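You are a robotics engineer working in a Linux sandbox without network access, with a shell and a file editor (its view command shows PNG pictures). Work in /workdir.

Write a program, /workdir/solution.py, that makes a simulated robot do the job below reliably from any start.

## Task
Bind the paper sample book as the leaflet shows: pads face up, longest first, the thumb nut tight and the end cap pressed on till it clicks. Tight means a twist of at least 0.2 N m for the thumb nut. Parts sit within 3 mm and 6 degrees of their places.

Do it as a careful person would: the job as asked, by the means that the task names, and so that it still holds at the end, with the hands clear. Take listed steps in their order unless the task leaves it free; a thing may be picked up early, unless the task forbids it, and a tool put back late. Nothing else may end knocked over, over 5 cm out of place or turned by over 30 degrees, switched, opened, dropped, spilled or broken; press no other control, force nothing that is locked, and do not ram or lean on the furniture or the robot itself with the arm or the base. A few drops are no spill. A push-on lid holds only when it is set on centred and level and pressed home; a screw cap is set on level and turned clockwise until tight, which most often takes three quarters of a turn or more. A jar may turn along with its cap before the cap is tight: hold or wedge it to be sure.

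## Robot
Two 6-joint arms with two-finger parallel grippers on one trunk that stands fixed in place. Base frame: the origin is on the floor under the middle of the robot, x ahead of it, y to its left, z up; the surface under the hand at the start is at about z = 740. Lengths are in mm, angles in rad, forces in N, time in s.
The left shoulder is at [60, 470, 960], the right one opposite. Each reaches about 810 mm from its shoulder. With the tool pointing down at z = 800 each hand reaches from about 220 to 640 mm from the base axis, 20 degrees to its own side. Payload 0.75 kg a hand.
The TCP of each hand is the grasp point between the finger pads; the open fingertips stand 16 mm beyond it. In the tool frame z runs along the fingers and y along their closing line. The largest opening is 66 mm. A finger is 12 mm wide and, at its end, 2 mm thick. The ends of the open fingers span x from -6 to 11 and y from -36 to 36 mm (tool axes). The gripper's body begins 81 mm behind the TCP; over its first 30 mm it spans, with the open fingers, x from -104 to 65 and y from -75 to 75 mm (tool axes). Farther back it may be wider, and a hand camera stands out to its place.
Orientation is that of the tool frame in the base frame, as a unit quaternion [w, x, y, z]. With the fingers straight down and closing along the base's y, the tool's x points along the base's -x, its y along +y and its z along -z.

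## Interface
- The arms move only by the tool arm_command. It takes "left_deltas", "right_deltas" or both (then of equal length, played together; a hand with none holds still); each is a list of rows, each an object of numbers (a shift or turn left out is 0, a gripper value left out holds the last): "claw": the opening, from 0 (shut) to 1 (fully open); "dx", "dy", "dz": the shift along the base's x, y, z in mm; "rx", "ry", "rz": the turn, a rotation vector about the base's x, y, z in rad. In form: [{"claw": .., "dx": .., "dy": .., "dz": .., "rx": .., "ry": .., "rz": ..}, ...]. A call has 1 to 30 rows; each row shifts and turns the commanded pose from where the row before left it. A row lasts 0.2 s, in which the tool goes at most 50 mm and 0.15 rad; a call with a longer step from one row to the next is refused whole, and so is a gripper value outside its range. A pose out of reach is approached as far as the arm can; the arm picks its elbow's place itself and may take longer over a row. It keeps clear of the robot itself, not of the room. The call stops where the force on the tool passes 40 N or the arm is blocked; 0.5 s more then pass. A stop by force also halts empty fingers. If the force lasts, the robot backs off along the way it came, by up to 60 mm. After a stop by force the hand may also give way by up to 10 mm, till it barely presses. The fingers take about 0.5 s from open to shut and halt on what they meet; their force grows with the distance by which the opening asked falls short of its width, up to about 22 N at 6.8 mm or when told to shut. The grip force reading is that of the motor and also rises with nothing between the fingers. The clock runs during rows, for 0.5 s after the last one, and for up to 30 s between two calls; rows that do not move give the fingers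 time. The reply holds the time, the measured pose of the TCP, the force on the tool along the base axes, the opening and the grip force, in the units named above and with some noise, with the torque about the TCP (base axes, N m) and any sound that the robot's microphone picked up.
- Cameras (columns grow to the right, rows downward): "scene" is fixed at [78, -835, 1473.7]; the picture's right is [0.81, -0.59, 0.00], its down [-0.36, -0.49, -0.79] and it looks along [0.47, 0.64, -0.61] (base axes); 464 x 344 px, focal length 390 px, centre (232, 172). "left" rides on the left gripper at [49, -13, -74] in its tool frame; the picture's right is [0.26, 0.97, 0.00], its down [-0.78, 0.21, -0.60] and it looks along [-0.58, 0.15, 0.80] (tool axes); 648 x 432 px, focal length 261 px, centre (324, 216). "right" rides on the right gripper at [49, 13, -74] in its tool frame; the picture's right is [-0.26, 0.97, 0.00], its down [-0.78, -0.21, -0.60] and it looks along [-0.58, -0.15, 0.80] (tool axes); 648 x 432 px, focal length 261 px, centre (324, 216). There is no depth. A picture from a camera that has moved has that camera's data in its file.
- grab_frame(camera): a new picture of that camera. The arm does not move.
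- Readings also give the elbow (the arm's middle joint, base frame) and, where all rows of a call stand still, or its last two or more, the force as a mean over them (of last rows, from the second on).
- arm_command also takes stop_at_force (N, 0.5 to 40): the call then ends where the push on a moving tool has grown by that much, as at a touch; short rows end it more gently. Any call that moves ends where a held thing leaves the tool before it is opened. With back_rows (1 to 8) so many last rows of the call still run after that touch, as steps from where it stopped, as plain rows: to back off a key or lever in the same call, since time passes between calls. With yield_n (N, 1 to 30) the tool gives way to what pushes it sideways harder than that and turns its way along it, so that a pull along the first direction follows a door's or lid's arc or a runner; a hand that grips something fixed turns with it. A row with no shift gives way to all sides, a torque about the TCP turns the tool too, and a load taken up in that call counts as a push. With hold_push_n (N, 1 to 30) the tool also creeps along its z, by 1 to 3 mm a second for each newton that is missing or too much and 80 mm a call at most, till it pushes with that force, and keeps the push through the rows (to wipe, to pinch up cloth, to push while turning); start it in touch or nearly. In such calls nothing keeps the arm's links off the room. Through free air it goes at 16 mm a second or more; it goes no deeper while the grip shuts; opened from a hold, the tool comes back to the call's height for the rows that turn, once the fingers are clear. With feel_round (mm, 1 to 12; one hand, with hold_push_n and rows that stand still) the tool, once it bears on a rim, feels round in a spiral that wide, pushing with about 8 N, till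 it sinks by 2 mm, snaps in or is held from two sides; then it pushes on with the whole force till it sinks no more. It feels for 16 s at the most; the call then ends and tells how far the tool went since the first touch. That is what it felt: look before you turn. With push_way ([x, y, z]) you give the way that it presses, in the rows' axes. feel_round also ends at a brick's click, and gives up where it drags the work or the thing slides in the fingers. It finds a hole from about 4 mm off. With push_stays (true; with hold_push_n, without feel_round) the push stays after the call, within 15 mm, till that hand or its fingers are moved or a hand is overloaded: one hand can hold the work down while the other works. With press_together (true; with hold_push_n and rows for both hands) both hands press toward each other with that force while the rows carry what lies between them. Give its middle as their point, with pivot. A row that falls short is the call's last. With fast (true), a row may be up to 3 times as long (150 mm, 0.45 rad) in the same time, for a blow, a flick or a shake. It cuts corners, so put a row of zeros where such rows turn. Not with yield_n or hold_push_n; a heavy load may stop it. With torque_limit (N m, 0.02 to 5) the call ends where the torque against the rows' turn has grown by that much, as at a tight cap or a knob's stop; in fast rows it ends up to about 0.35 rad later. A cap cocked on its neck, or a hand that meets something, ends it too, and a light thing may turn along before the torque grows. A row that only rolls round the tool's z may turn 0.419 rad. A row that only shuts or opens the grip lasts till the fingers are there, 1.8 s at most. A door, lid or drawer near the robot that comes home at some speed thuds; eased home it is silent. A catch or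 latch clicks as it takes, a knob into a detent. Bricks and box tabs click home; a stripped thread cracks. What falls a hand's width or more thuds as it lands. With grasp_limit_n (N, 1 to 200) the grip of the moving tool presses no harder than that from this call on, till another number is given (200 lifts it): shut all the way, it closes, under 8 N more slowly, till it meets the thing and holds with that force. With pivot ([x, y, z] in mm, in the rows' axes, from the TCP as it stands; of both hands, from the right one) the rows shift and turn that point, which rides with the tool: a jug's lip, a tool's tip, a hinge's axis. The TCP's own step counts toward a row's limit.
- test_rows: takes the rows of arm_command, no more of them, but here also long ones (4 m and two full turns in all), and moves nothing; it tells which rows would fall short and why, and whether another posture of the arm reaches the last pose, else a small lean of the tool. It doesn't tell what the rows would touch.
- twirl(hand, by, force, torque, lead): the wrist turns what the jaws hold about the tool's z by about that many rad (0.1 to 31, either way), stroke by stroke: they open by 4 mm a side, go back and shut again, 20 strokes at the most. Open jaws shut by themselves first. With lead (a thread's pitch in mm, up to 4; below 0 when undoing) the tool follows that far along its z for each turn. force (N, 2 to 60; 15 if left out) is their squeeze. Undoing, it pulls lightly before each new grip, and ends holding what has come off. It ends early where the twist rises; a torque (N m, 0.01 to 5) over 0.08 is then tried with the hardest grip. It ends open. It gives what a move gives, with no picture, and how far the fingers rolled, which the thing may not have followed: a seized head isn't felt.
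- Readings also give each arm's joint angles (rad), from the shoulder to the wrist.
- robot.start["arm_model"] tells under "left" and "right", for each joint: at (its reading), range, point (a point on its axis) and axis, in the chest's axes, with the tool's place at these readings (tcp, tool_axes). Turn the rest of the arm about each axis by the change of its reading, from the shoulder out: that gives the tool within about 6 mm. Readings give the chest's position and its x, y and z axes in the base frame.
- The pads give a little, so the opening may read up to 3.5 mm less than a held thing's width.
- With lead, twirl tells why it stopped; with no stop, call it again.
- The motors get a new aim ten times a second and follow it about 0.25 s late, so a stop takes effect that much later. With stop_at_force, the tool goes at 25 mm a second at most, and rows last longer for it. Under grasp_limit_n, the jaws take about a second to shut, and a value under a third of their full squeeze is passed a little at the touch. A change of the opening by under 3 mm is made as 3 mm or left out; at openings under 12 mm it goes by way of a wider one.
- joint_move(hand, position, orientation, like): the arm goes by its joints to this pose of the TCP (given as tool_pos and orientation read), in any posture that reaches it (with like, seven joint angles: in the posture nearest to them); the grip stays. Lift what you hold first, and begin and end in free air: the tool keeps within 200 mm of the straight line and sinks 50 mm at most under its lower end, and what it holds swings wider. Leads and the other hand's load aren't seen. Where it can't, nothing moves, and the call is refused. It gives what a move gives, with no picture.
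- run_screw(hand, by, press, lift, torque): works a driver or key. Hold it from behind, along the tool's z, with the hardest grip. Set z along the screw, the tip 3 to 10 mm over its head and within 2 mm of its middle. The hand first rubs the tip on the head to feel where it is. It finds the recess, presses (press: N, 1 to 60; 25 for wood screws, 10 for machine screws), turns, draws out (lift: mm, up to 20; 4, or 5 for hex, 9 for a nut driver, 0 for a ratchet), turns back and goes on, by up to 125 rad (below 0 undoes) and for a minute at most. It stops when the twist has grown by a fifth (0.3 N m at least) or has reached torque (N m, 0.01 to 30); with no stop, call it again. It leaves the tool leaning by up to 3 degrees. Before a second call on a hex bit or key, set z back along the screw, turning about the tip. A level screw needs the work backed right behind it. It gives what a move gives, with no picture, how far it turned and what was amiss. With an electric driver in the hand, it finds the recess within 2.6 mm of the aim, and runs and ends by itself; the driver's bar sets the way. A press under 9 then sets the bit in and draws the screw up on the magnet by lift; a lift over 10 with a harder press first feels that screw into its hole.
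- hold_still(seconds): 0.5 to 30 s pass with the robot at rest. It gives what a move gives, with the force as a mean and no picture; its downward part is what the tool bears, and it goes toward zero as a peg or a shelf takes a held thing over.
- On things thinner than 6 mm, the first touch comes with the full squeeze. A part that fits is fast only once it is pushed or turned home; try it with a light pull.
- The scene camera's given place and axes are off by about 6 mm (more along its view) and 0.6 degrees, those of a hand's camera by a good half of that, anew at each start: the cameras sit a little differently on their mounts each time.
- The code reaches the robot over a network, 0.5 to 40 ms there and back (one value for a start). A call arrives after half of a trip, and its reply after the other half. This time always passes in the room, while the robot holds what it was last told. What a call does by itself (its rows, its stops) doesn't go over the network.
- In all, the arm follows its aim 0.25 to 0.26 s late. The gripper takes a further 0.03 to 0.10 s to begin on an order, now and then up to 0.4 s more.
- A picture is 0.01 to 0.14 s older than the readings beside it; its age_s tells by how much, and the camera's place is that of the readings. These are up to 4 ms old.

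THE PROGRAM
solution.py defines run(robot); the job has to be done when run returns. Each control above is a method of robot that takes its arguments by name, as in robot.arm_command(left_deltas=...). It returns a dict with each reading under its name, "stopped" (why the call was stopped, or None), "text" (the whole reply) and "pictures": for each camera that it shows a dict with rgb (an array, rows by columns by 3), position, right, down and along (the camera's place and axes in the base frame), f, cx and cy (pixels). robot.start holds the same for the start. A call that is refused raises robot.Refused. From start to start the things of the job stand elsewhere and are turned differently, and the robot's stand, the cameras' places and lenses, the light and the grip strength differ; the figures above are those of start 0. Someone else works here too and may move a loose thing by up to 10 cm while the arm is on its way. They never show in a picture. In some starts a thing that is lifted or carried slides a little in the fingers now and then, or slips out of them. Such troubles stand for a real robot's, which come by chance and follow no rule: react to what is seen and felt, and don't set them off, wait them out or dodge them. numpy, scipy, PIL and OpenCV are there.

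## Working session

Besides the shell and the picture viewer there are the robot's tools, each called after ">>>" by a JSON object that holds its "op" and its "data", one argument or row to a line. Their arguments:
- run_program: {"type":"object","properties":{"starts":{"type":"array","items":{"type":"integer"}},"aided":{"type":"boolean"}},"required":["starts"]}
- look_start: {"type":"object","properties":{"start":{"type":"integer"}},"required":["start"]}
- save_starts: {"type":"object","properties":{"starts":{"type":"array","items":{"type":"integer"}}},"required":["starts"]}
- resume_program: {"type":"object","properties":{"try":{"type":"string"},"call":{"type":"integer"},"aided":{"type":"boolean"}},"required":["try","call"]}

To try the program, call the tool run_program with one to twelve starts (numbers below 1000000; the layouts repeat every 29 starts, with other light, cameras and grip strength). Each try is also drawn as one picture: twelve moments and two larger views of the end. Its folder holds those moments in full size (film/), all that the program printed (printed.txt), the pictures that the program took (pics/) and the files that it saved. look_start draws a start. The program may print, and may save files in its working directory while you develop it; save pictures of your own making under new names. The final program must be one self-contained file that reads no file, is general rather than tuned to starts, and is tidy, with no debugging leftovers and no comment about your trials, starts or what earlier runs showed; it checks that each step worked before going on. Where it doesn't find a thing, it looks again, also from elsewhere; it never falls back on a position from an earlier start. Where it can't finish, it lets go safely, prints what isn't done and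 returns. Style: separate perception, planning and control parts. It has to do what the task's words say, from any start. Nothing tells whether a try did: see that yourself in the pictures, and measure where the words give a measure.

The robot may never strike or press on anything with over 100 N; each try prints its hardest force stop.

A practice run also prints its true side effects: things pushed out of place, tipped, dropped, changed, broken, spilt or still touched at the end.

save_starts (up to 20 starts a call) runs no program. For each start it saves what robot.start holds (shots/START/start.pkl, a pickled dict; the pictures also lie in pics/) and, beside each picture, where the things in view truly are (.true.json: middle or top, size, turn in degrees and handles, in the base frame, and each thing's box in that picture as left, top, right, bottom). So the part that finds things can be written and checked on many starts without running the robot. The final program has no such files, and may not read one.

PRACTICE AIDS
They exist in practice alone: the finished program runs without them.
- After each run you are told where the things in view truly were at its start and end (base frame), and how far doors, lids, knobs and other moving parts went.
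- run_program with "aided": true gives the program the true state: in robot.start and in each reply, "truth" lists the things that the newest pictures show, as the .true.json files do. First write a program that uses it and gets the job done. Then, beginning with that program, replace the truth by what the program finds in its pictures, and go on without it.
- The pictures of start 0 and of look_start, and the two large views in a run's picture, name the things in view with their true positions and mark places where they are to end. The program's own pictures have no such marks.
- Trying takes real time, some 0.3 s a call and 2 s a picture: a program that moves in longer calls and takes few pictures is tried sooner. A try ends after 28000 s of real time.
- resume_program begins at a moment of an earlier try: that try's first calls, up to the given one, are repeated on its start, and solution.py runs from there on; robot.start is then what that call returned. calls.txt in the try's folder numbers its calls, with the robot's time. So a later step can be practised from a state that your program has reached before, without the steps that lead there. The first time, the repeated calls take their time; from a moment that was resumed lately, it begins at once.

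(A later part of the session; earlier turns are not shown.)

```bash
cd /workdir; cat dev/nn.sh; grep -n -E "THROWN|LIED|> bind|> pick|< pick|> free|> pull|> put_down|> set_aside|> recover|check_seat|stop|> drag|> move_stand" runs/040_start61/notes.txt | cut -c1-230 | head -150
```

```text
#!/bin/bash
# nn.sh run from to [grep -v pattern]
awk -v a=$2 -v b=$3 '{n=substr($2,2)+0} (n>=a && n<=b)' /workdir/runs/$1/notes.txt | grep -v -E "${4:-XXXX}" | sed 's/  */ /g; s/^ *[0-9.]* //' | cut -c1-170
66:  50.1 #47  > move_stand
71:  56.6 #51   > drag_stand L (611.0,-7.8,792.5 y152.4 s45.8) [-193.19  -51.76    0.  ] (441.5,-83.0,754.0 y132.0 s0.0)
97:  99.2 #79  > pick L blue x43 lean34 turn180 w48
105: 106.3 #85  < pick True
107: 106.3 #85  > set_aside L
110: 108.8 #86   > put_down L (308.0,90.5,740.2 y90.0 s0.0)
129: 129.7 #102 > pick L green x24 lean34 turn-0 w48
137: 136.4 #108 < pick True
139: 136.4 #108 > set_aside L
142: 138.9 #109  > put_down L (314.4,384.0,741.7 y-30.0 s0.0)
166: 162.4 #128 > pick L white x60 lean34 turn180 w48
174: 169.3 #134 < pick True
176: 169.3 #134 > set_aside L
179: 171.6 #135  > put_down L (368.6,253.0,740.0 y150.0 s0.0)
200: 194.8 #154 > pick L purple x27 lean34 turn180 w48
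208: 201.5 #160 < pick True
210: 201.5 #160 > set_aside L
213: 203.9 #161  > put_down L (308.0,-155.0,740.0 y-90.0 s0.0)
233: 227.5 #178 > pick R yellow x69 lean34 turn-0 w48
241: 234.2 #184 < pick True
256: 251.1 #197 THROWN yellow 2.00 2.00 truth [ 385. -350.  743.  117.  180.] seen [ 388.83 -356.27  743.68  116.94  179.99]
257: 251.1 #197 LIED yellow
266: 263.0 #204 > pick L cover x10 lean34 turn180 w48
274: 270.1 #210 < pick True
276: 270.1 #210 > set_aside L
279: 272.4 #211  > put_down L (510.5,114.2,741.6 y-120.0 s0.0)
300: 294.3 #229 > pick R pink x75 lean34 turn-0 w48
308: 301.4 #235 < pick True
324: 317.8 #248 THROWN pink 2.00 2.00 truth [ 293. -361.  743.  -65.  180.] seen [ 294.83 -365.34  742.58  -65.15  180.  ]
332: 331.9 #256 > pick L red x36 lean34 turn-0 w48
340: 338.7 #262 < pick True
342: 338.7 #262 > set_aside L
345: 340.8 #263  > put_down L (319.0,457.5,740.0 y60.0 s0.0)
364: 359.9 #278 > pick R cream x42 lean34 turn-0 w48
374: 368.1 #285 < pick True
389: 383.8 #298 THROWN cream 2.00 2.00 truth [ 472. -501.  743.  -89.  180.] seen [ 475.14 -506.54  744.68  -89.73  180.  ]
391: 383.8 #298 > bind white
392: 383.8 #298  > free white []
401: 391.2 #302   > pull L white pull[left (312.7,285.3,763.5 y143.4 s5.7) [-0. -8.  0.] None]
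406: 402.5 #309      ! arm_command stopped in row 4 (left hand): the force on the tool passed its limit at 40 N (the readings are from after the stop); the commanded pose is now the measured one
415: 410.4 #317  > free white []
423: 414.9 #320   > pull L white pull[left (317.9,276.9,763.5 y142.7 s5.7) [8. 0. 0.] None]
428: 426.1 #327      ! arm_command stopped in row 5 (left hand): the force on the tool passed its limit at 40 N (the readings are from after the stop); the commanded pose is now the measured one
431: 428.2 #329      ! arm_command stopped in row 5 (left hand): the force on the tool passed its limit at 58 N (the readings are from after the stop); the commanded pose is now the measured one
438: 435.1 #336  > free white []
446: 439.9 #339   > pull L white pull[left (329.5,270.4,763.5 y143.0 s5.7) [6.93 4.   0.  ] None]
451: 451.1 #346      ! arm_command stopped in row 5 (left hand): the force on the tool passed its limit at 40 N (the readings are from after the stop); the commanded pose is now the measured one
454: 453.3 #348      ! arm_command stopped in row 5 (left hand): the force on the tool passed its limit at 60 N (the readings are from after the stop); the commanded pose is now the measured one
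462: 460.1 #355  > free white []
470: 465.2 #358   > pull L white pull[left (338.9,266.6,763.5 y143.5 s5.7) [4.   6.93 0.  ] None]
475: 477.1 #365      ! arm_command stopped in row 5 (left hand): the force on the tool passed its limit at 53 N (the readings are from after the stop); the commanded pose is now the measured one
478: 479.3 #367      ! arm_command stopped in row 5 (left hand): the force on the tool passed its limit at 56 N (the readings are from after the stop); the commanded pose is now the measured one
485: 486.0 #374  > free white []
493: 491.4 #377   > pull L white pull[left (346.1,264.1,763.5 y143.8 s5.7) [4.   6.93 0.  ] None]
498: 503.4 #384      ! arm_command stopped in row 5 (left hand): the force on the tool passed its limit at 52 N (the readings are from after the stop); the commanded pose is now the measured one
501: 505.6 #386      ! arm_command stopped in row 5 (left hand): the force on the tool passed its limit at 56 N (the readings are from after the stop); the commanded pose is now the measured one
508: 512.2 #393  > free white []
516: 517.5 #396   > pull L white pull[left (352.9,261.3,763.5 y144.1 s5.7) [6.93 4.   0.  ] None]
521: 529.4 #403      ! arm_command stopped in row 6 (left hand): the force on the tool passed its limit at 40 N (the readings are from after the stop); the commanded pose is now the measured one
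524: 531.7 #405      ! arm_command stopped in row 6 (left hand): the force on the tool passed its limit at 54 N (the readings are from after the stop); the commanded pose is now the measured one
531: 538.3 #412  > free white []
539: 544.3 #415   > pull L white pull[left (366.5,255.2,763.5 y144.6 s5.7) [8. 0. 0.] None]
544: 557.1 #422      ! arm_command stopped in row 6 (left hand): the force on the tool passed its limit at 40 N (the readings are from after the stop); the commanded pose is now the measured one
547: 559.6 #424      ! arm_command stopped in row 6 (left hand): the force on the tool passed its limit at 48 N (the readings are from after the stop); the commanded pose is now the measured one
553: 565.3 #430  > free white []
560: 572.1 #433   > pull L white pull[left (380.8,246.9,763.5 y144.8 s5.7) [8. 0. 0.] None]
565: 585.0 #440      ! arm_command stopped in row 6 (left hand): the force on the tool passed its limit at 40 N (the readings are from after the stop); the commanded pose is now the measured one
574: 592.8 #447  > free white []
581: 599.4 #450   > pull L white pull[left (396.2,238.6,763.5 y145.1 s5.7) [-0. -8.  0.] None]
586: 612.8 #457      ! arm_command stopped in row 6 (left hand): the force on the tool passed its limit at 40 N (the readings are from after the stop); the commanded pose is now the measured one
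595: 620.3 #464  > free white []
603: 628.2 #467   > pull L white pull[left (406.5,227.4,763.5 y144.7 s5.7) [-4.    6.93  0.  ] None]
608: 641.0 #474      ! arm_command stopped in row 6 (left hand): the force on the tool passed its limit at 56 N (the readings are from after the stop); the commanded pose is now the measured one
610: 643.6 #476      ! arm_command stopped in row 6 (left hand): the force on the tool passed its limit at 48 N (the readings are from after the stop); the commanded pose is now the measured one
616: 649.1 #482  > free white []
624: 655.4 #485   > pull L white pull[left (407.7,227.2,763.5 y144.8 s5.7) [-6.93  4.    0.  ] None]
629: 668.0 #492      ! arm_command stopped in row 6 (left hand): the force on the tool passed its limit at 55 N (the readings are from after the stop); the commanded pose is now the measured one
636: 675.6 #499  > free white []
644: 682.2 #502   > pull L white pull[left (409.0,226.1,763.5 y144.8 s5.7) [0. 8. 0.] None]
649: 694.7 #509      ! arm_command stopped in row 6 (left hand): the force on the tool passed its limit at 51 N (the readings are from after the stop); the commanded pose is now the measured one
652: 697.2 #511      ! arm_command stopped in row 6 (left hand): the force on the tool passed its limit at 48 N (the readings are from after the stop); the commanded pose is now the measured one
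658: 702.8 #517  > free white []
666: 709.0 #520   > pull L white pull[left (411.2,225.7,763.5 y144.9 s5.7) [-6.93  4.    0.  ] None]
671: 722.6 #527      ! arm_command stopped in row 6 (left hand): the force on the tool passed its limit at 47 N (the readings are from after the stop); the commanded pose is now the measured one
678: 730.0 #534  > free white []
686: 736.5 #537   > pull L white pull[left (411.9,225.0,763.5 y144.9 s5.7) [-4.    6.93  0.  ] None]
691: 749.2 #544      ! arm_command stopped in row 6 (left hand): the force on the tool passed its limit at 54 N (the readings are from after the stop); the commanded pose is now the measured one
698: 756.9 #551  > free white []
706: 763.2 #554   > pull L white pull[left (412.5,225.2,763.5 y145.0 s5.7) [-4.    6.93  0.  ] None]
711: 776.4 #561      ! arm_command stopped in row 6 (left hand): the force on the tool passed its limit at 56 N (the readings are from after the stop); the commanded pose is now the measured one
718: 783.9 #568  > free white []
727: 790.0 #571   > pull L white pull[left (413.8,224.5,763.5 y145.0 s5.7) [-4.    6.93  0.  ] None]
732: 802.2 #578      ! arm_command stopped in row 6 (left hand): the force on the tool passed its limit at 50 N (the readings are from after the stop); the commanded pose is now the measured one
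```

```bash
cd /workdir; grep -n -E "THROWN|LIED|green|check_seat|on_stand" runs/040_start58/notes.txt | cut -c1-200 | grep -v "observe" | head -70
```

```text
77:  56.3 #48  > approach L green route[left c10.8 x43 lean11 turn180 w48 (332.0,0.0,740.0 y-90.0 s0.0)] False
78:  56.3 #48   > inspect L green (389.4,120.8,767.4 y-74.0 s11.4)
85:  68.5 #58  > pick L green x38 lean34 turn180 w48
90:  75.3 #63    T green [388. 112. 756. -74.   0.] -> [389. 111. 791. -74.   0.]
94:  77.9 #65   T green [389. 111. 791. -74.   0.] -> [389. 113. 877. -74.   0.]
97:  80.5 #67  T green [389. 113. 877. -74.   0.] -> [ 333.   22.  875. -165.   52.]
98:  82.7 #68  T green [ 333.   22.  875. -165.   52.] -> [ 303.  -52.  900. -119.  114.]
99:  83.6 #69  T green [ 303.  -52.  900. -119.  114.] -> [ 306.  -53.  859. -119.  114.]
100:  84.7 #70   T green [ 306.  -53.  859. -119.  114.] -> [ 305.  -50.  843. -122.  114.]
102:  86.4 #72   T green [ 305.  -50.  843. -122.  114.] -> [ 304.  -50.  803. -123.  114.]
104:  87.3 #73   T green [ 304.  -50.  803. -123.  114.] -> [ 316.  -17.  743. -116.  180.]
106:  88.8 #74  > inspect L green
109:  92.6 #77  THROWN green 2.00 2.00 truth [ 316.  -17.  743. -116.  180.] seen [ 317.27  -14.92  743.5  -115.88  180.  ]
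110:  92.6 #77  LIED green
145: 128.2 #104 THROWN yellow 2.00 2.00 truth [ 338. -347.  743.  -66.  180.] seen [ 337.62 -346.48  744.39  -66.57  180.  ]
177: 170.0 #134 THROWN white 2.00 2.00 truth [280. 221. 743. -85. 180.] seen [279.97 224.18 743.56 -85.36 180.  ]
264: 241.6 #187  > check_seat R white
267: 243.8 #190   < on_stand white [-0.52  0.14  2.06 -0.14  0.11 -0.45] 1
268: 243.8 #190  < check_seat True
383: 334.2 #263  > check_seat R pink
386: 336.3 #266   < on_stand pink [ 0.52 -0.2   9.91 -0.58  0.   -0.16] 1
387: 336.3 #266  < check_seat True
476: 405.4 #324  > check_seat R yellow
479: 407.5 #327   < on_stand yellow [-0.56  0.53 15.93 -0.    0.4   0.03] 1
480: 407.5 #327  < check_seat True
555: 462.9 #371  > check_seat R blue
558: 466.5 #375   < on_stand blue [ 0.25  0.38 23.61  0.13  0.2  -0.08] 1
559: 466.5 #375  < check_seat True
560: 466.5 #375 checkpoint green
561: 466.5 #375 > bind green
562: 466.5 #375  > approach R green route[right c3.4 x3 lean-11 turn180 w48 ] True
563: 466.5 #375   > inspect R green (336.3,25.7,757.3 y-115.9 s11.5)
570: 474.9 #382  > pick R green x3 lean-11 turn180 w48
574: 480.3 #386    T green [ 316.  -17.  743. -116.  180.] -> [ 317.  -15.  744. -116.  180.]
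576: 481.8 #387    T green [ 317.  -15.  744. -116.  180.] -> [ 317.  -16.  773. -116.  180.]
581: 483.4 #389   T green [ 317.  -16.  773. -116.  180.] -> [ 316.  -16.  907. -115.  177.]
582: 486.0 #390   T green [ 316.  -16.  907. -115.  177.] -> [ 397. -118.  888.   80.  177.]
586: 489.2 #393    T green [ 397. -118.  888.   80.  177.] -> [ 442. -125.  865.   80.  179.]
589: 490.7 #394  T green [ 442. -125.  865.   80.  179.] -> [ 441. -126.  853.   80.  180.]
593: 492.2 #396   T green [ 441. -126.  853.   80.  180.] -> [ 442. -126.  844.   80.  180.]
596: 493.3 #397    T green [ 442. -126.  844.   80.  180.] -> [ 442. -126.  835.   80.  179.]
598: 494.9 #398    T green [ 442. -126.  835.   80.  179.] -> [ 441. -126.  824.   80.  180.]
602: 496.7 #400    T green [ 441. -126.  824.   80.  180.] -> [ 441. -126.  787.   80.  180.]
605: 497.7 #401   T green [ 441. -126.  787.   80.  180.] -> [ 441. -127.  785.   80.  180.]
607: 499.4 #402  > check_seat R green
609: 502.0 #405   < on_stand green [ 0.55  0.04 30.67  0.2  -0.07  0.36] 0
610: 502.0 #405  < check_seat True
661: 535.2 #435  > check_seat R orange
664: 537.3 #438   < on_stand orange [-0.66  0.15 37.04 -0.34  0.29  0.05] 1
665: 537.3 #438  < check_seat True
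743: 596.2 #485  > check_seat R purple
745: 598.4 #488   < on_stand purple [-0.58  0.61 42.96 -0.08 -0.18  0.02] 1
746: 598.4 #488  < check_seat True
798: 633.3 #519  > check_seat R cream
801: 635.5 #522   < on_stand cream [ 0.28  0.24 50.42 -0.14 -0.13 -0.07] 1
802: 635.5 #522  < check_seat True
967: 783.7 #642  > check_seat R red
970: 785.8 #645   < on_stand red [-0.17  0.52 58.03 -0.33  0.35  0.1 ] 1
971: 785.8 #645  < check_seat True
1085: 921.0 #720  > check_seat R cover
1088: 923.1 #723   < on_stand cover [ 0.6   0.25 62.44 -0.01 -0.23  0.21] 1
1089: 923.1 #723  < check_seat True
1137: 972.1 #751  > check_seat R clamp
1140: 976.0 #756   < on_stand clamp [-0.09 -0.24 67.52 -0.12  0.72  0.13] 0
1141: 976.0 #756  < check_seat True
1208:1030.6 #802   < on_stand thumb [-0.27  0.33 80.34 -0.01  0.    0.  ] 1
1211:1031.9 #804   < on_stand thumb [ 0.11 -0.06 80.45 -0.01  0.01 -0.  ] 1
1214:1033.2 #806   < on_stand thumb [ 0.09 -0.1  80.33 -0.    0.01  0.  ] 1
1221:1053.2 #814   < on_stand thumb [ 0.07 -0.11 79.77 -0.01  0.01 -0.  ] 1
1228:1072.3 #822   < on_stand thumb [-0.02 -0.18 79.16 -0.01  0.   -0.  ] 1
```

```bash
cd /workdir; cat src/p50_planning.py
```

```text
# =============================================================================
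# Planning: grasps, clearance, routes for the parts, and places to look from.
# =============================================================================

FULL_OPENING = 66.0
DOWN = pose(np.diag([-1.0, 1.0, -1.0]))  # fingers straight down, the camera toward -x
TIP_CORNERS = np.array([[7.7, 0.0, 15.8], [-2.5, 0.0, 15.0]])
HAND_BODY = np.array([[-104.0, -75.0, -220.0], [65.0, 75.0, -81.0]])
CAMERA_BODY = np.array([[45.0, -40.0, -81.0], [72.0, 40.0, -68.0]])
HAND_CORNERS = np.array([[0.0, 75, -81], [0, -75, -81], [55, 0, -65], [-104, 0, -111], [-28, 0, -81], [0, 36, 10], [0, -36, 10]])
TRUNK = (192.0, 866.0)  # the robot keeps its hands ahead of this x while they are below this z
HOVER = 45.0
NUT_GRIP = 20.5  # height of the TCP over the nut's underside as it is turned


@dataclass(eq=False)
class Grasp:
    tool: np.ndarray  # in the part's frame
    width: float
    cost: float
    binding: bool  # whether the part can go on the posts in this grasp
    up: np.ndarray  # the part's direction that has to point up

    @property
    def opening(self):
        return min(FULL_OPENING, self.width + 18.0)


def grasps_for(part):
    """Edge grasps: the tool leans about its closing line, away from the camera's side if positive."""
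    body, (long, wide, thick), middle = part.body, part.size, part.body.middle[2]
    if body.round:
        holds = [(0.0, turn, wide, True) for turn in np.arange(24) * np.pi / 12]
    else:
        spots = [3.0, POST_PITCH / 2] + ([25.0] if part is PLATE else [body.middle[0], body.high[0] - 14.0])
        holds = [(x, turn, wide, x in spots[:2]) for x in spots for turn in (0.0, np.pi)]
        holds += [(body.middle[0], turn, long, False) for turn in (-np.pi / 2, np.pi / 2) if long < 60.0]
    quarters = range(4) if body.round else (0, 2) if part.labelled else (0,)  # by which the part may have tumbled
    grasps = []
    for (x, turn, width, binding), quarter, lean in product(holds, quarters, np.arange(-0.8, 0.7, 0.2).round(1)):
        if quarter:
            depth, cost, binding = min(4.0, thick / 2 - 0.3), 2.0 * (0.8 - abs(lean)), False
        else:
            depth = middle - (max(2.0, body.low[2] - 0.5) if body.round else 0.3)
            cost = 2.0 * (lean - 0.2 * (not body.round)) ** 2 + abs(x - body.middle[0]) / 60.0
            binding &= lean == 0.0 if body.round else abs(lean) < 0.5
        stance = shift(x, 0.0, middle) @ spin(2, turn) @ spin(1, quarter * np.pi / 2)
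        aslant = spin(1, lean) @ DOWN @ shift(0.0 if body.round else -FINGERTIP[0])
        back = (-depth - carry(aslant, TIP_CORNERS)[:, 2].min()) / np.cos(lean)
        grasps.append(Grasp(stance @ aslant @ shift(z=-back), width, cost, binding, stance[:3, 2]))
    return grasps


def strain(chain, tools, reserve=14.0):
    """How near tool poses come to the arm's limits and singularities; infinite beyond them."""
    q, spare = chain.solve(tools)
    corners = HAND_CORNERS @ np.swapaxes(tools[..., :3, :3], -1, -2) + tools[..., None, :3, 3]
    apart = np.minimum((corners[..., ::2] - TRUNK).max(axis=-1).min(axis=-1),
                       length(tools[..., :2, 3] - chain.base[:2, 3]) - 215.0)
    room = np.minimum(q - chain.limits[:, 0], chain.limits[:, 1] - q)
    room[..., 4] = np.minimum(room[..., 4], q[..., 4] - 0.2)
    cost = (np.exp(-np.maximum(room, 0.0) / 0.15).sum(axis=-1) + np.exp(-np.maximum(spare, 0.0) / 30.0)
            + np.exp(-np.maximum(apart, 0.0) / 15.0) + 0.2 * q[..., 3] ** 2)
    return np.where((room.min(axis=-1) > 0.025) & (spare > reserve) & (apart > 0.0) & (np.abs(q[..., 3]) < 2.0), cost, np.inf)


def clearance(tools, opening, points, shut=None, load=None):
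    """Least distance from the hand at these poses to the points, the table and the leaflet at its back.

    The fingers count from their opening to shut; load is a held part and its pose in the tool frame.
    """
    tools = tools.reshape(-1, 4, 4)
    corners = np.array(list(product(*HAND_BODY.T)) + list(product(*CAMERA_BODY.T)))
    if load:
        corners = np.vstack([corners, carry(load[1], np.array(list(product(*zip(load[0].body.low, load[0].body.high)))))])
    corners = corners @ tools[:, :3, :3].transpose(0, 2, 1) + tools[:, None, :3, 3]
    height = corners[..., 2] - TABLE
    least = np.minimum(height, 0.8 * (735.0 + 0.7 * height - corners[..., 0])).min(axis=1)
    if len(points) == 0:
        return least

    def outside(box, spots):
        return np.maximum(box[0] - spots, spots - box[1]).max(axis=-1)

    seen = (points.astype(np.float32) - tools[:, None, :3, 3]) @ tools[:, :3, :3]
    x, y, back = seen[..., 0], np.abs(seen[..., 1]), FINGERTIP[2] - seen[..., 2]
    inner = np.reshape(opening if shut is None else shut, (-1, 1)) / 2
    outer = np.reshape(opening, (-1, 1)) / 2 + 3.0
    fingers = np.max([-back, -3.0 - 0.36 * back - x, x - 8.0 - 0.2 * back, inner - y, y - outer - 0.43 * back], axis=0)
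    gaps = [fingers, outside(HAND_BODY, seen), outside(CAMERA_BODY, seen)]
    if load:
        gaps.append(load[0].body.outside(carry(inverse(load[1]), seen)))
    return np.minimum(least, np.min(gaps, axis=(0, 2)))


def backed(tools, distance):
    return tools @ shift(z=-distance)


def sight(target, turn, lean, distance, angle=0.3):
    """A tool pose whose camera has the target at a distance, and at an angle from the fingers' direction."""
    ahead = np.array([49.0 - distance * np.sin(angle), 0.0, -75.0 + distance * np.cos(angle)])
    return shift(*target) @ spin(2, turn) @ spin(1, lean) @ DOWN @ shift(*-ahead)


def release_height(part, grip=None):
    """A part is let go just over its seat, with the fingertips clear of that and the hand clear of the tall post."""
    tips = 0.0 if grip is None else carry(inverse(grip), TIP_CORNERS)[:, 2].min()
    return max(SEATS[part] + 1.5, 8.0) + max(0.0, -tips)


@dataclass
class Route:
    hand: str
    grasp: Grasp
    cost: float
    spot: np.ndarray = None  # where the part is put down on its way; None if it goes to the posts


@dataclass
class Pull:
    hand: str
    tool: np.ndarray  # with the fingertips on the part's top
    opening: float
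    step: np.ndarray
    blocker: Thing  # what has to be taken out of the way first, if anything


class Planner:
    def __init__(self, world, eyes):
        self.world, self.eyes = world, eyes
        self.grasps = {part: grasps_for(part) for part in PARTS + [POST]}
        self.setbacks = {}  # part: routes that have failed on it where it lies
        self.overlooked = []

    def obstacles(self, without=(), near=None, within=260.0):
        places = [(thing, T) for thing, T in self.eyes.places() if thing not in (*without, *self.overlooked)]
        points = np.vstack([carry(T, solid.skin()) for thing, T in places for solid in thing.solids] + [np.zeros((0, 3))])
        return points if near is None else points[length(points[:, :2] - near[:2]) < within]

    def pick_costs(self, hand, part, T, points=None):
        """What each of a part's grasps costs a hand where the part lies at T, among obstacles if those are given."""
        chain, grasps = self.world.chain(hand), self.grasps[part]
        held = np.array([grasp.tool for grasp in grasps])
        tools = T @ held
        costs = strain(chain, tools) + 0.3 * strain(chain, backed(tools, HOVER), 6.0) + [grasp.cost for grasp in grasps]
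        upward = np.array([grasp.up for grasp in grasps]) @ T[2, :3]
        costs[upward < upward.max() - 0.02] = np.inf
        for failed in self.setbacks.get(part, []):
            alike = np.abs(held[:, :3, 1] @ failed.grasp.tool[:3, 1]) > 0.9
            costs += 2.0 * alike + 2.0 * (hand == failed.hand) + [grasp is failed.grasp for grasp in grasps]
        fit = np.flatnonzero(np.isfinite(costs))
        if len(fit) and points is not None:
            tools = tools[fit]
            openings, widths = np.array([[grasps[k].opening, grasps[k].width] for k in fit]).T
            foot = carry(T, part.hull())[:, 2].min()
            room = clearance(tools, openings, points if foot > REST - 6.0 else np.vstack([points, self.eyes.rails]), widths)
            tips = (tools[:, 2, :3] @ TIP_CORNERS.T).min(axis=1) + tools[:, 2, 3] - np.abs(tools[:, 2, 1]) * openings / 2
            sunk = np.maximum(0.0, min(TABLE, foot) - tips)
            costs[fit] += np.where((room > 1.0) & (sunk < 2.6), 4.0 * np.exp(-np.abs(room) / 4.0) + 1.5 * sunk, np.inf)
        return costs

    def bind_costs(self, hand, part, stand):
        """What it costs a hand to bring a part down the posts in each of its grasps."""
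        chain, grasps = self.world.chain(hand), self.grasps[part]
        held = np.array([grasp.tool for grasp in grasps])
        costs = np.where([grasp.binding for grasp in grasps], 0.0, np.inf)
        for height in (release_height(part), TALL_POST + 25.0):
            if part.body.round:
                costs += strain(chain, self.upright(hand, carry(stand, height * UP) + held[0, 2, 3] * UP, 0.0))
            else:
                costs += strain(chain, stand @ shift(z=height) @ held)
        if not part.body.round:
            costs += 1.5 * (held[:, 0, 0] > 0)  # the tall post is best seen on the camera's side
            costs += (held @ np.r_[FINGERTIP, 1.0])[:, 0] / 8.0  # a touch on the post tilts a part that is held far from it
        return costs

    def upright(self, hand, point, roll):
        """The tool straight down at a point, with its last joint at the given angle."""
        T = shift(*point) @ DOWN
        return T @ spin(2, roll - self.world.chain(hand).solve(T)[0][5])

    def can_bind(self, hand, stand):
        return all(np.isfinite(self.bind_costs(hand, part, stand)).any() for part in (SLABS[0], PLATE, NUT))

    def route(self, part, hands, to_posts=True, favoured=None):
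        """The cheapest way for one of the hands to take a part to the posts, or else to a handier spot."""
        stand, T, grasps = self.world.poses[STAND], self.world.poses[part], self.grasps[part]
        bonus = [2.0 * (grasp is favoured) for grasp in grasps]
        picks = {hand: self.pick_costs(hand, part, T, self.obstacles([part], T[:3, 3])) - bonus for hand in hands}
        routes = []
        for hand in hands if to_posts else ():
            costs = picks[hand] + self.bind_costs(hand, part, stand)
            routes.append(Route(hand, grasps[costs.argmin()], costs.min()))
        if all(route.cost > 12.0 for route in routes):
            spots, spot_costs = self.spots(part, T)
            for hand in hands:
                for k in np.argsort(picks[hand])[:40]:
                    if 8.0 + picks[hand][k] < min([route.cost for route in routes] + [np.inf]) and len(spots):
                        cost, spot = self.landing(hand, part, inverse(grasps[k].tool), spots, spot_costs)
                        routes.append(Route(hand, grasps[k], 8.0 + picks[hand][k] + cost, spot))
        return min((route for route in routes if np.isfinite(route.cost)), key=lambda route: route.cost, default=None)

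    def aside(self, arm):
        """Where to let go of the held part, as it now sits in the fingers; None if there is no room."""
        spots, costs = self.spots(arm.held, arm.tool())
        return self.landing(arm.hand, arm.held, arm.grip, spots, np.minimum(costs, 30.0))[1]

    def landing(self, hand, part, grip, spots, spot_costs):
        """The cost and the pose in which a hand best lets a part go on one of the spots.

        Where the hand cannot set it level, it stands tipped about the closing line and falls the rest.
        """
        hull, points, held = part.hull(), self.obstacles([part]), inverse(grip)
        steps = 9 if part.body.round else 6
        for tip in sorted(0.2 * np.arange(-steps, steps + 1), key=abs):
            turn = pose(rotation(tip * grip[1, :3]))
            foot = hull[carry(turn, hull)[:, 2].argmin()]
            tipped = shift(*foot[:2]) @ turn @ shift(*-foot)
            tool = shift(z=TABLE) @ tipped @ held
            lift = max(0.0, TABLE - carry(tool, TIP_CORNERS)[:, 2].min(), 8.0 - clearance(tool, FULL_OPENING, [])[0])
            if lift < 5.0:
                poses = spots @ shift(z=lift) @ tipped
                costs = spot_costs + strain(self.world.chain(hand), poses @ held) + 4.0 * abs(tip) + lift / 3.0
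                for k in np.argsort(costs)[:10]:
                    if np.isfinite(costs[k]) and clearance(poses[k] @ held, FULL_OPENING, points)[0] > 4.0:
                        return costs[k], poses[k]
        return np.inf, None

    def spots(self, part, near):
        """Free places on the table from which a hand can bind the part, and their costs."""
        body = part.body
        yaws = np.arange(12) * np.pi / 6
        spots = np.array([level(x, y, TABLE, yaw) for x in np.arange(260.0, 520.0, 24.0)
                          for y in np.arange(-480.0, 481.0, 24.0) for yaw in yaws]) @ shift(-body.middle[0])
        outline = body.skin()[::3] @ spots[:, :3, :3].transpose(0, 2, 1) + spots[:, None, :3, 3]
        room = self.eyes.floor.room(outline, self.obstacles([part])).min(axis=1)
        spots, room = spots[room > 18.0], room[room > 18.0]
        costs = np.full(len(spots), np.inf)
        if STAND not in self.world.poses:
            return spots, costs
        for hand in self.world.nominal:
            bind = self.bind_costs(hand, part, self.world.poses[STAND])
            bind = np.minimum(bind, bind.min() + 9.0)  # in another grasp the hand has to move it once more
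            for k in np.argsort(bind)[:1 if body.round else None]:
                if np.isfinite(bind[k]):
                    grasp = self.grasps[part][k]
                    costs = np.minimum(costs, bind[k] + grasp.cost + strain(self.world.chain(hand), spots @ grasp.tool, 20.0))
        costs += 4.0 * np.exp(-(room - 22.0) / 15.0) + length(spots[:, :2, 3] - near[:2, 3]) / 500.0
        costs += 3.0 * np.exp(-(length(spots[:, :2, 3] - self.world.poses[STAND][:2, 3]) - 60.0) / 30.0)
        return spots, costs

    def fingertips_on(self, part):
        """The hand nearest to a part, and its pose with the fingertips on the part's top if it reaches there."""
        T = self.world.poses[part]
        top = carry(T, part.body.middle) + part.size[2] / 2 * UP
        hand = min(self.world.nominal, key=lambda h: length(top - self.world.nominal[h].base[:3, 3]))
        chain = self.world.chain(hand)
        outward = np.arctan2(*(top - chain.base[:3, 3])[1::-1])
        leans, turns = np.array(list(product(np.arange(-0.9, 0.0, 0.1), np.arange(-2, 4) * np.pi / 6))).T
        tools = shift(*top) @ spin(2, outward + turns) @ spin(1, leans) @ DOWN @ shift(*-TIP_CORNERS[0])
        costs = (3.0 * strain(chain, tools, 6.0) + strain(chain, shift(z=25.0) @ tools, 3.0) - leans + 0.5 * np.abs(turns)
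                 + np.exp(-clearance(tools, 20.0, self.obstacles([part], top)) / 3.0))
        return hand, tools[costs.argmin()] if np.isfinite(costs.min()) else None

    def pull(self, part, staying=()):
        """For a part that no hand can take where it lies: how to slide it to where one can."""
        T, (hand, touch) = self.world.poses[part], self.fingertips_on(part)
        if touch is None:
            return None
        middle, rim = carry(T, part.body.middle), carry(T, part.body.rim[::3])
        on_rest, opening = rim[:, 2].min() > REST - 6.0, 0.0 if part.body.round else 20.0
        ways = unit(T[:3, 1] * [[1, 1, 0], [-1, -1, 0]]) if on_rest else circle(12)
        loose = {other: carry(P, other.body.skin()) for other, P in self.world.poses.items()
                 if other not in (part, STAND, *staying)}

        def gaps(step, points):
            return part.body.outside(carry(inverse(T), points - step) * [1, 1, 0])

        options = []
        for cleared, way in product(([], list(loose)), ways):
            points, cost = self.obstacles([part, *cleared], middle, 320.0), 4.0 * bool(cleared)
            for step in np.arange(8.0, 140.0, 8.0)[:, None] * way:
                hand_room = clearance(shift(*step) @ touch, opening, points[points[:, 2] > REST + 20.0])
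                if hand_room[0] < 2.0 or (gaps(step, points) < np.minimum(6.0, gaps(0.0, points))).any():
                    break
                swept = (rim + step)[gaps(-step, rim) > 10.0]
                cost += 0.15 + (0.0 if on_rest else 0.3 * (self.eyes.floor.room(swept, points) < 3.0).sum())
                both = [self.pick_costs(hand, part, shift(*step - short * way) @ T, points).min() for short in (0.0, 7.0)]
                options.append((cost + max(both), step, cleared))
        cost, step, cleared = min(options, key=lambda option: option[0], default=(np.inf, None, []))
        blocker = min(cleared, key=lambda other: min(gaps(k * step, loose[other]).min() for k in (0.5, 1.0)), default=None)
        return Pull(hand, touch, opening, step, blocker) if np.isfinite(cost) else None

    def hindered(self, part):
        """The tool poses that would take or slide a part, were the stand not there."""
        free = copy.copy(self)
        free.overlooked = [STAND, *self.eyes.bound]
        route = free.route(part, list(self.world.nominal), False)
        if route:
            return np.array([backed(self.world.poses[part] @ route.grasp.tool, back) for back in (0.0, HOVER)])
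        pull = free.pull(part)
        return pull and np.array([shift(*share * pull.step) @ pull.tool for share in (0.0, 0.5, 1.0)])

    def serves(self, stand, wanted):
        """Whether a stand at this pose is well within reach and leaves room for the wanted tool poses, if any."""
        near = min(length(stand[:2, 3] - chain.base[:2, 3]) for chain in self.world.nominal.values())
        if wanted is None or near > 548.0:
            return near <= 548.0
        points = np.vstack([carry(stand, solid.skin()) for solid in STAND.solids])
        return (clearance(wanted, FULL_OPENING, points) >= np.minimum(20.0, clearance(wanted, FULL_OPENING, []))).all()

    def drag(self, wanted=None):
        """For a stand out of reach or in the way: a hand, its grasp on a post, the shift, and where the stand ends."""
        stand = self.world.poses[STAND]
        loose = self.obstacles([STAND, *self.eyes.bound], stand[:3, 3], 400.0)
        outline = STAND.body.rim[::4]
        options = []
        for x, way in product((0.0, POST_PITCH), circle(24)):
            T, cost = stand, 0.0
            for step in range(1, 30):
                tail = carry(T, np.array([x + 120.0, 0.0, 0.0]))
                post = carry(stand, np.array([x, 0.0, 0.0])) + 8.0 * step * way
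                T = level(*post, np.arctan2(*(tail - post)[1::-1])) @ shift(-x)
                spots = carry(T, outline)
                swept = spots[STAND.body.outside(carry(inverse(stand), spots)) > 12.0]
                cost += 0.1 + 0.03 * (self.eyes.floor.room(swept, loose) < 3.0).sum()
                if self.serves(T, wanted):
                    options.append((cost + abs(wrap(heading(T) - heading(stand))), x, 8.0 * step * way, T))
                    break
        stack = max([20.0] + [T[2, 3] + part.body.high[2] + 3.0 for part, T in self.eyes.bound.items()])
        for _, x, step, T in sorted(options, key=lambda option: option[0])[:20]:
            if x > 0.0 and stack > SHORT_POST - 15.0:
                continue
            post, points, choices = stand @ shift(x, 0.0, stack), self.obstacles(), []
            points = points[POST.body.outside(carry(inverse(post), points)) > 1.0]
            for hand in self.world.nominal:
                costs = self.pick_costs(hand, POST, post, points) + self.pick_costs(hand, POST, shift(*step) @ post)
                costs -= [3.0 * abs((post @ grasp.tool)[:3, 1] @ unit(step)) for grasp in self.grasps[POST]]  # a jaw pushes it
                choices.append((costs.min(), hand, self.grasps[POST][costs.argmin()]))
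            cost, hand, grasp = min(choices, key=lambda choice: choice[0])
            if np.isfinite(cost) and any(self.can_bind(hand, T) for hand in self.world.nominal):
                return hand, post @ grasp.tool, step, T
        return None

    def lifted(self, arm):
        """The tool pose that has a part just taken up in free air, off the posts if it hung on them."""
        tool, stand = arm.tool(), self.world.poses[STAND]
        posts = carry(inverse(tool @ arm.grip) @ stand, np.array([[0.0, 0.0, 0.0], [POST_PITCH, 0.0, 0.0]]))
        posts[:, 2] = arm.held.body.middle[2]
        if arm.held.body.outside(posts).min() < 0.0:
            return shift(z=stand[2, 3] + TALL_POST + 20.0 - (tool @ arm.grip)[2, 3]) @ tool
        for inward in (0.0, 6.0, 12.0):
            lifted = shift(*inward * unit(arm.chain.base[:2, 3] - tool[:2, 3]), 35.0) @ tool
            if np.isfinite(strain(arm.chain, lifted)):
                break
        return lifted

    @staticmethod
    def raised(chain, tool, z, spare=6.0):
        """A tool pose lifted to a height, and drawn in as far as it must be to stay within reach."""
        T = shift(z=z - tool[2, 3]) @ tool
        T[:2, 3] += unit(chain.base[:2, 3] - T[:2, 3]) * max(0.0, spare - chain.solve(T)[1])
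        return T

    def path(self, arm, goal):
        """Postures by which an arm gets to a goal posture without touching anything."""
        chain, points = arm.chain, self.obstacles([arm.held])
        load = arm.held and (arm.held, arm.grip)

        def room(a, b):
            postures = np.linspace(a, b, int(np.abs(b - a).max() / 0.07) + 2)
            from_ends = np.minimum(np.abs(postures - a), np.abs(postures - b))[:, :3].max(axis=1)
            postures[:, 1] += np.minimum(0.4 * from_ends, 0.05)  # under way the shoulder sags
            return clearance(np.array([chain.tool(q) for q in postures]), arm.opening, points, load=load).min()

        def high(q, z):
            T = chain.tool(q)
            if T[2, 3] > z - 10.0:
                return q
            up = chain.solve(self.raised(chain, T, z, 20.0))[0]
            return up if np.abs(up - q)[[3, 5]].max() < 0.8 else np.r_[up[:3], q[3:]]

        wanted = min(25.0, room(arm.q, arm.q) - 3.0, room(goal, goal) - 3.0)
        for z in (0.0, 840.0, 890.0, 930.0, 970.0, 1020.0):
            first, last = high(arm.q, z), high(goal, z)
            for way in ([first, goal], [last, goal], [first, last, goal]):
                way = [b for a, b in zip([arm.q] + way, way) if a is not b]
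                if all(room(a, b) >= wanted for a, b in zip([arm.q] + way, way)):
                    return way
        return way

    def views(self, arm, thing, near, tools=None, wide=False):
        """Tool poses from which a hand sees a thing well, the best and nearest to the pose near first."""
        chain, T = arm.chain, self.world.poses[thing]
        if tools is None:
            target = carry(T, np.array([14.0, 0.0, 50.0]) if thing is STAND else thing.body.middle)
            if near is not None and length(near[:2, 3] - target[:2]) < 90.0:
                target[:2] = (target[:2] + near[:2, 3]) / 2
            tools = np.array([sight(target, turn, lean, distance) for turn in np.arange(12) * np.pi / 6
                              for lean in (0.3, 0.0, -0.3) for distance in ((260.0, 330.0) if wide else (150.0, 200.0, 280.0))])
            tools = tools if near is None or wide else np.vstack([[backed(near, HOVER)], tools])
        q = arm.q if near is None else chain.solve(near)[0]
        costs = 0.1 * strain(chain, tools) + 0.1 * length((chain.solve(tools)[0] - q) * [2, 2, 2, 1, 1, 1])
        load = arm.held and (arm.held, arm.grip)
        points = self.obstacles([arm.held], T[:3, 3], 400.0)
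        view, rated = self.eyes.view(arm), []
        for k in np.argsort(costs)[:30]:
            if np.isfinite(costs[k]) and clearance(tools[k], arm.opening, points, load=load)[0] > 14.0:
                view.camera = tools[k] @ self.world.mounts[arm.hand]
                rated.append((costs[k] + view.doubt(self.eyes.look_of(thing), T, self.eyes.screens(thing, arm, tools[k])), k))
        return [tools[k] for _, k in sorted(rated)]

    def sweep(self, shifted=0.0, busy=()):
        """Hands and tool poses from which the whole table is seen, strip by strip; busy hands are the last choice."""
        rows = (300.0, 400.0, 500.0, 600.0, 700.0)
        for usual, y, xs in (("left", 230.0, rows), ("right", -110.0, rows[::-1]), ("right", -460.0, rows)):
            for x in xs:
                target = np.array([x + shifted, y + shifted, TABLE])
                tools = np.array([sight(target, shifted / 150.0, lean, 410.0, 0.2) for lean in np.arange(0.2, -0.7, -0.1)])
                for hand in sorted(self.world.nominal, key=lambda hand: (hand in busy, hand != usual)):
                    costs = strain(self.world.chain(hand), tools) + 0.15 * np.arange(len(tools))
                    if np.isfinite(costs.min()):
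                        yield hand, tools[costs.argmin()]
                        break
```

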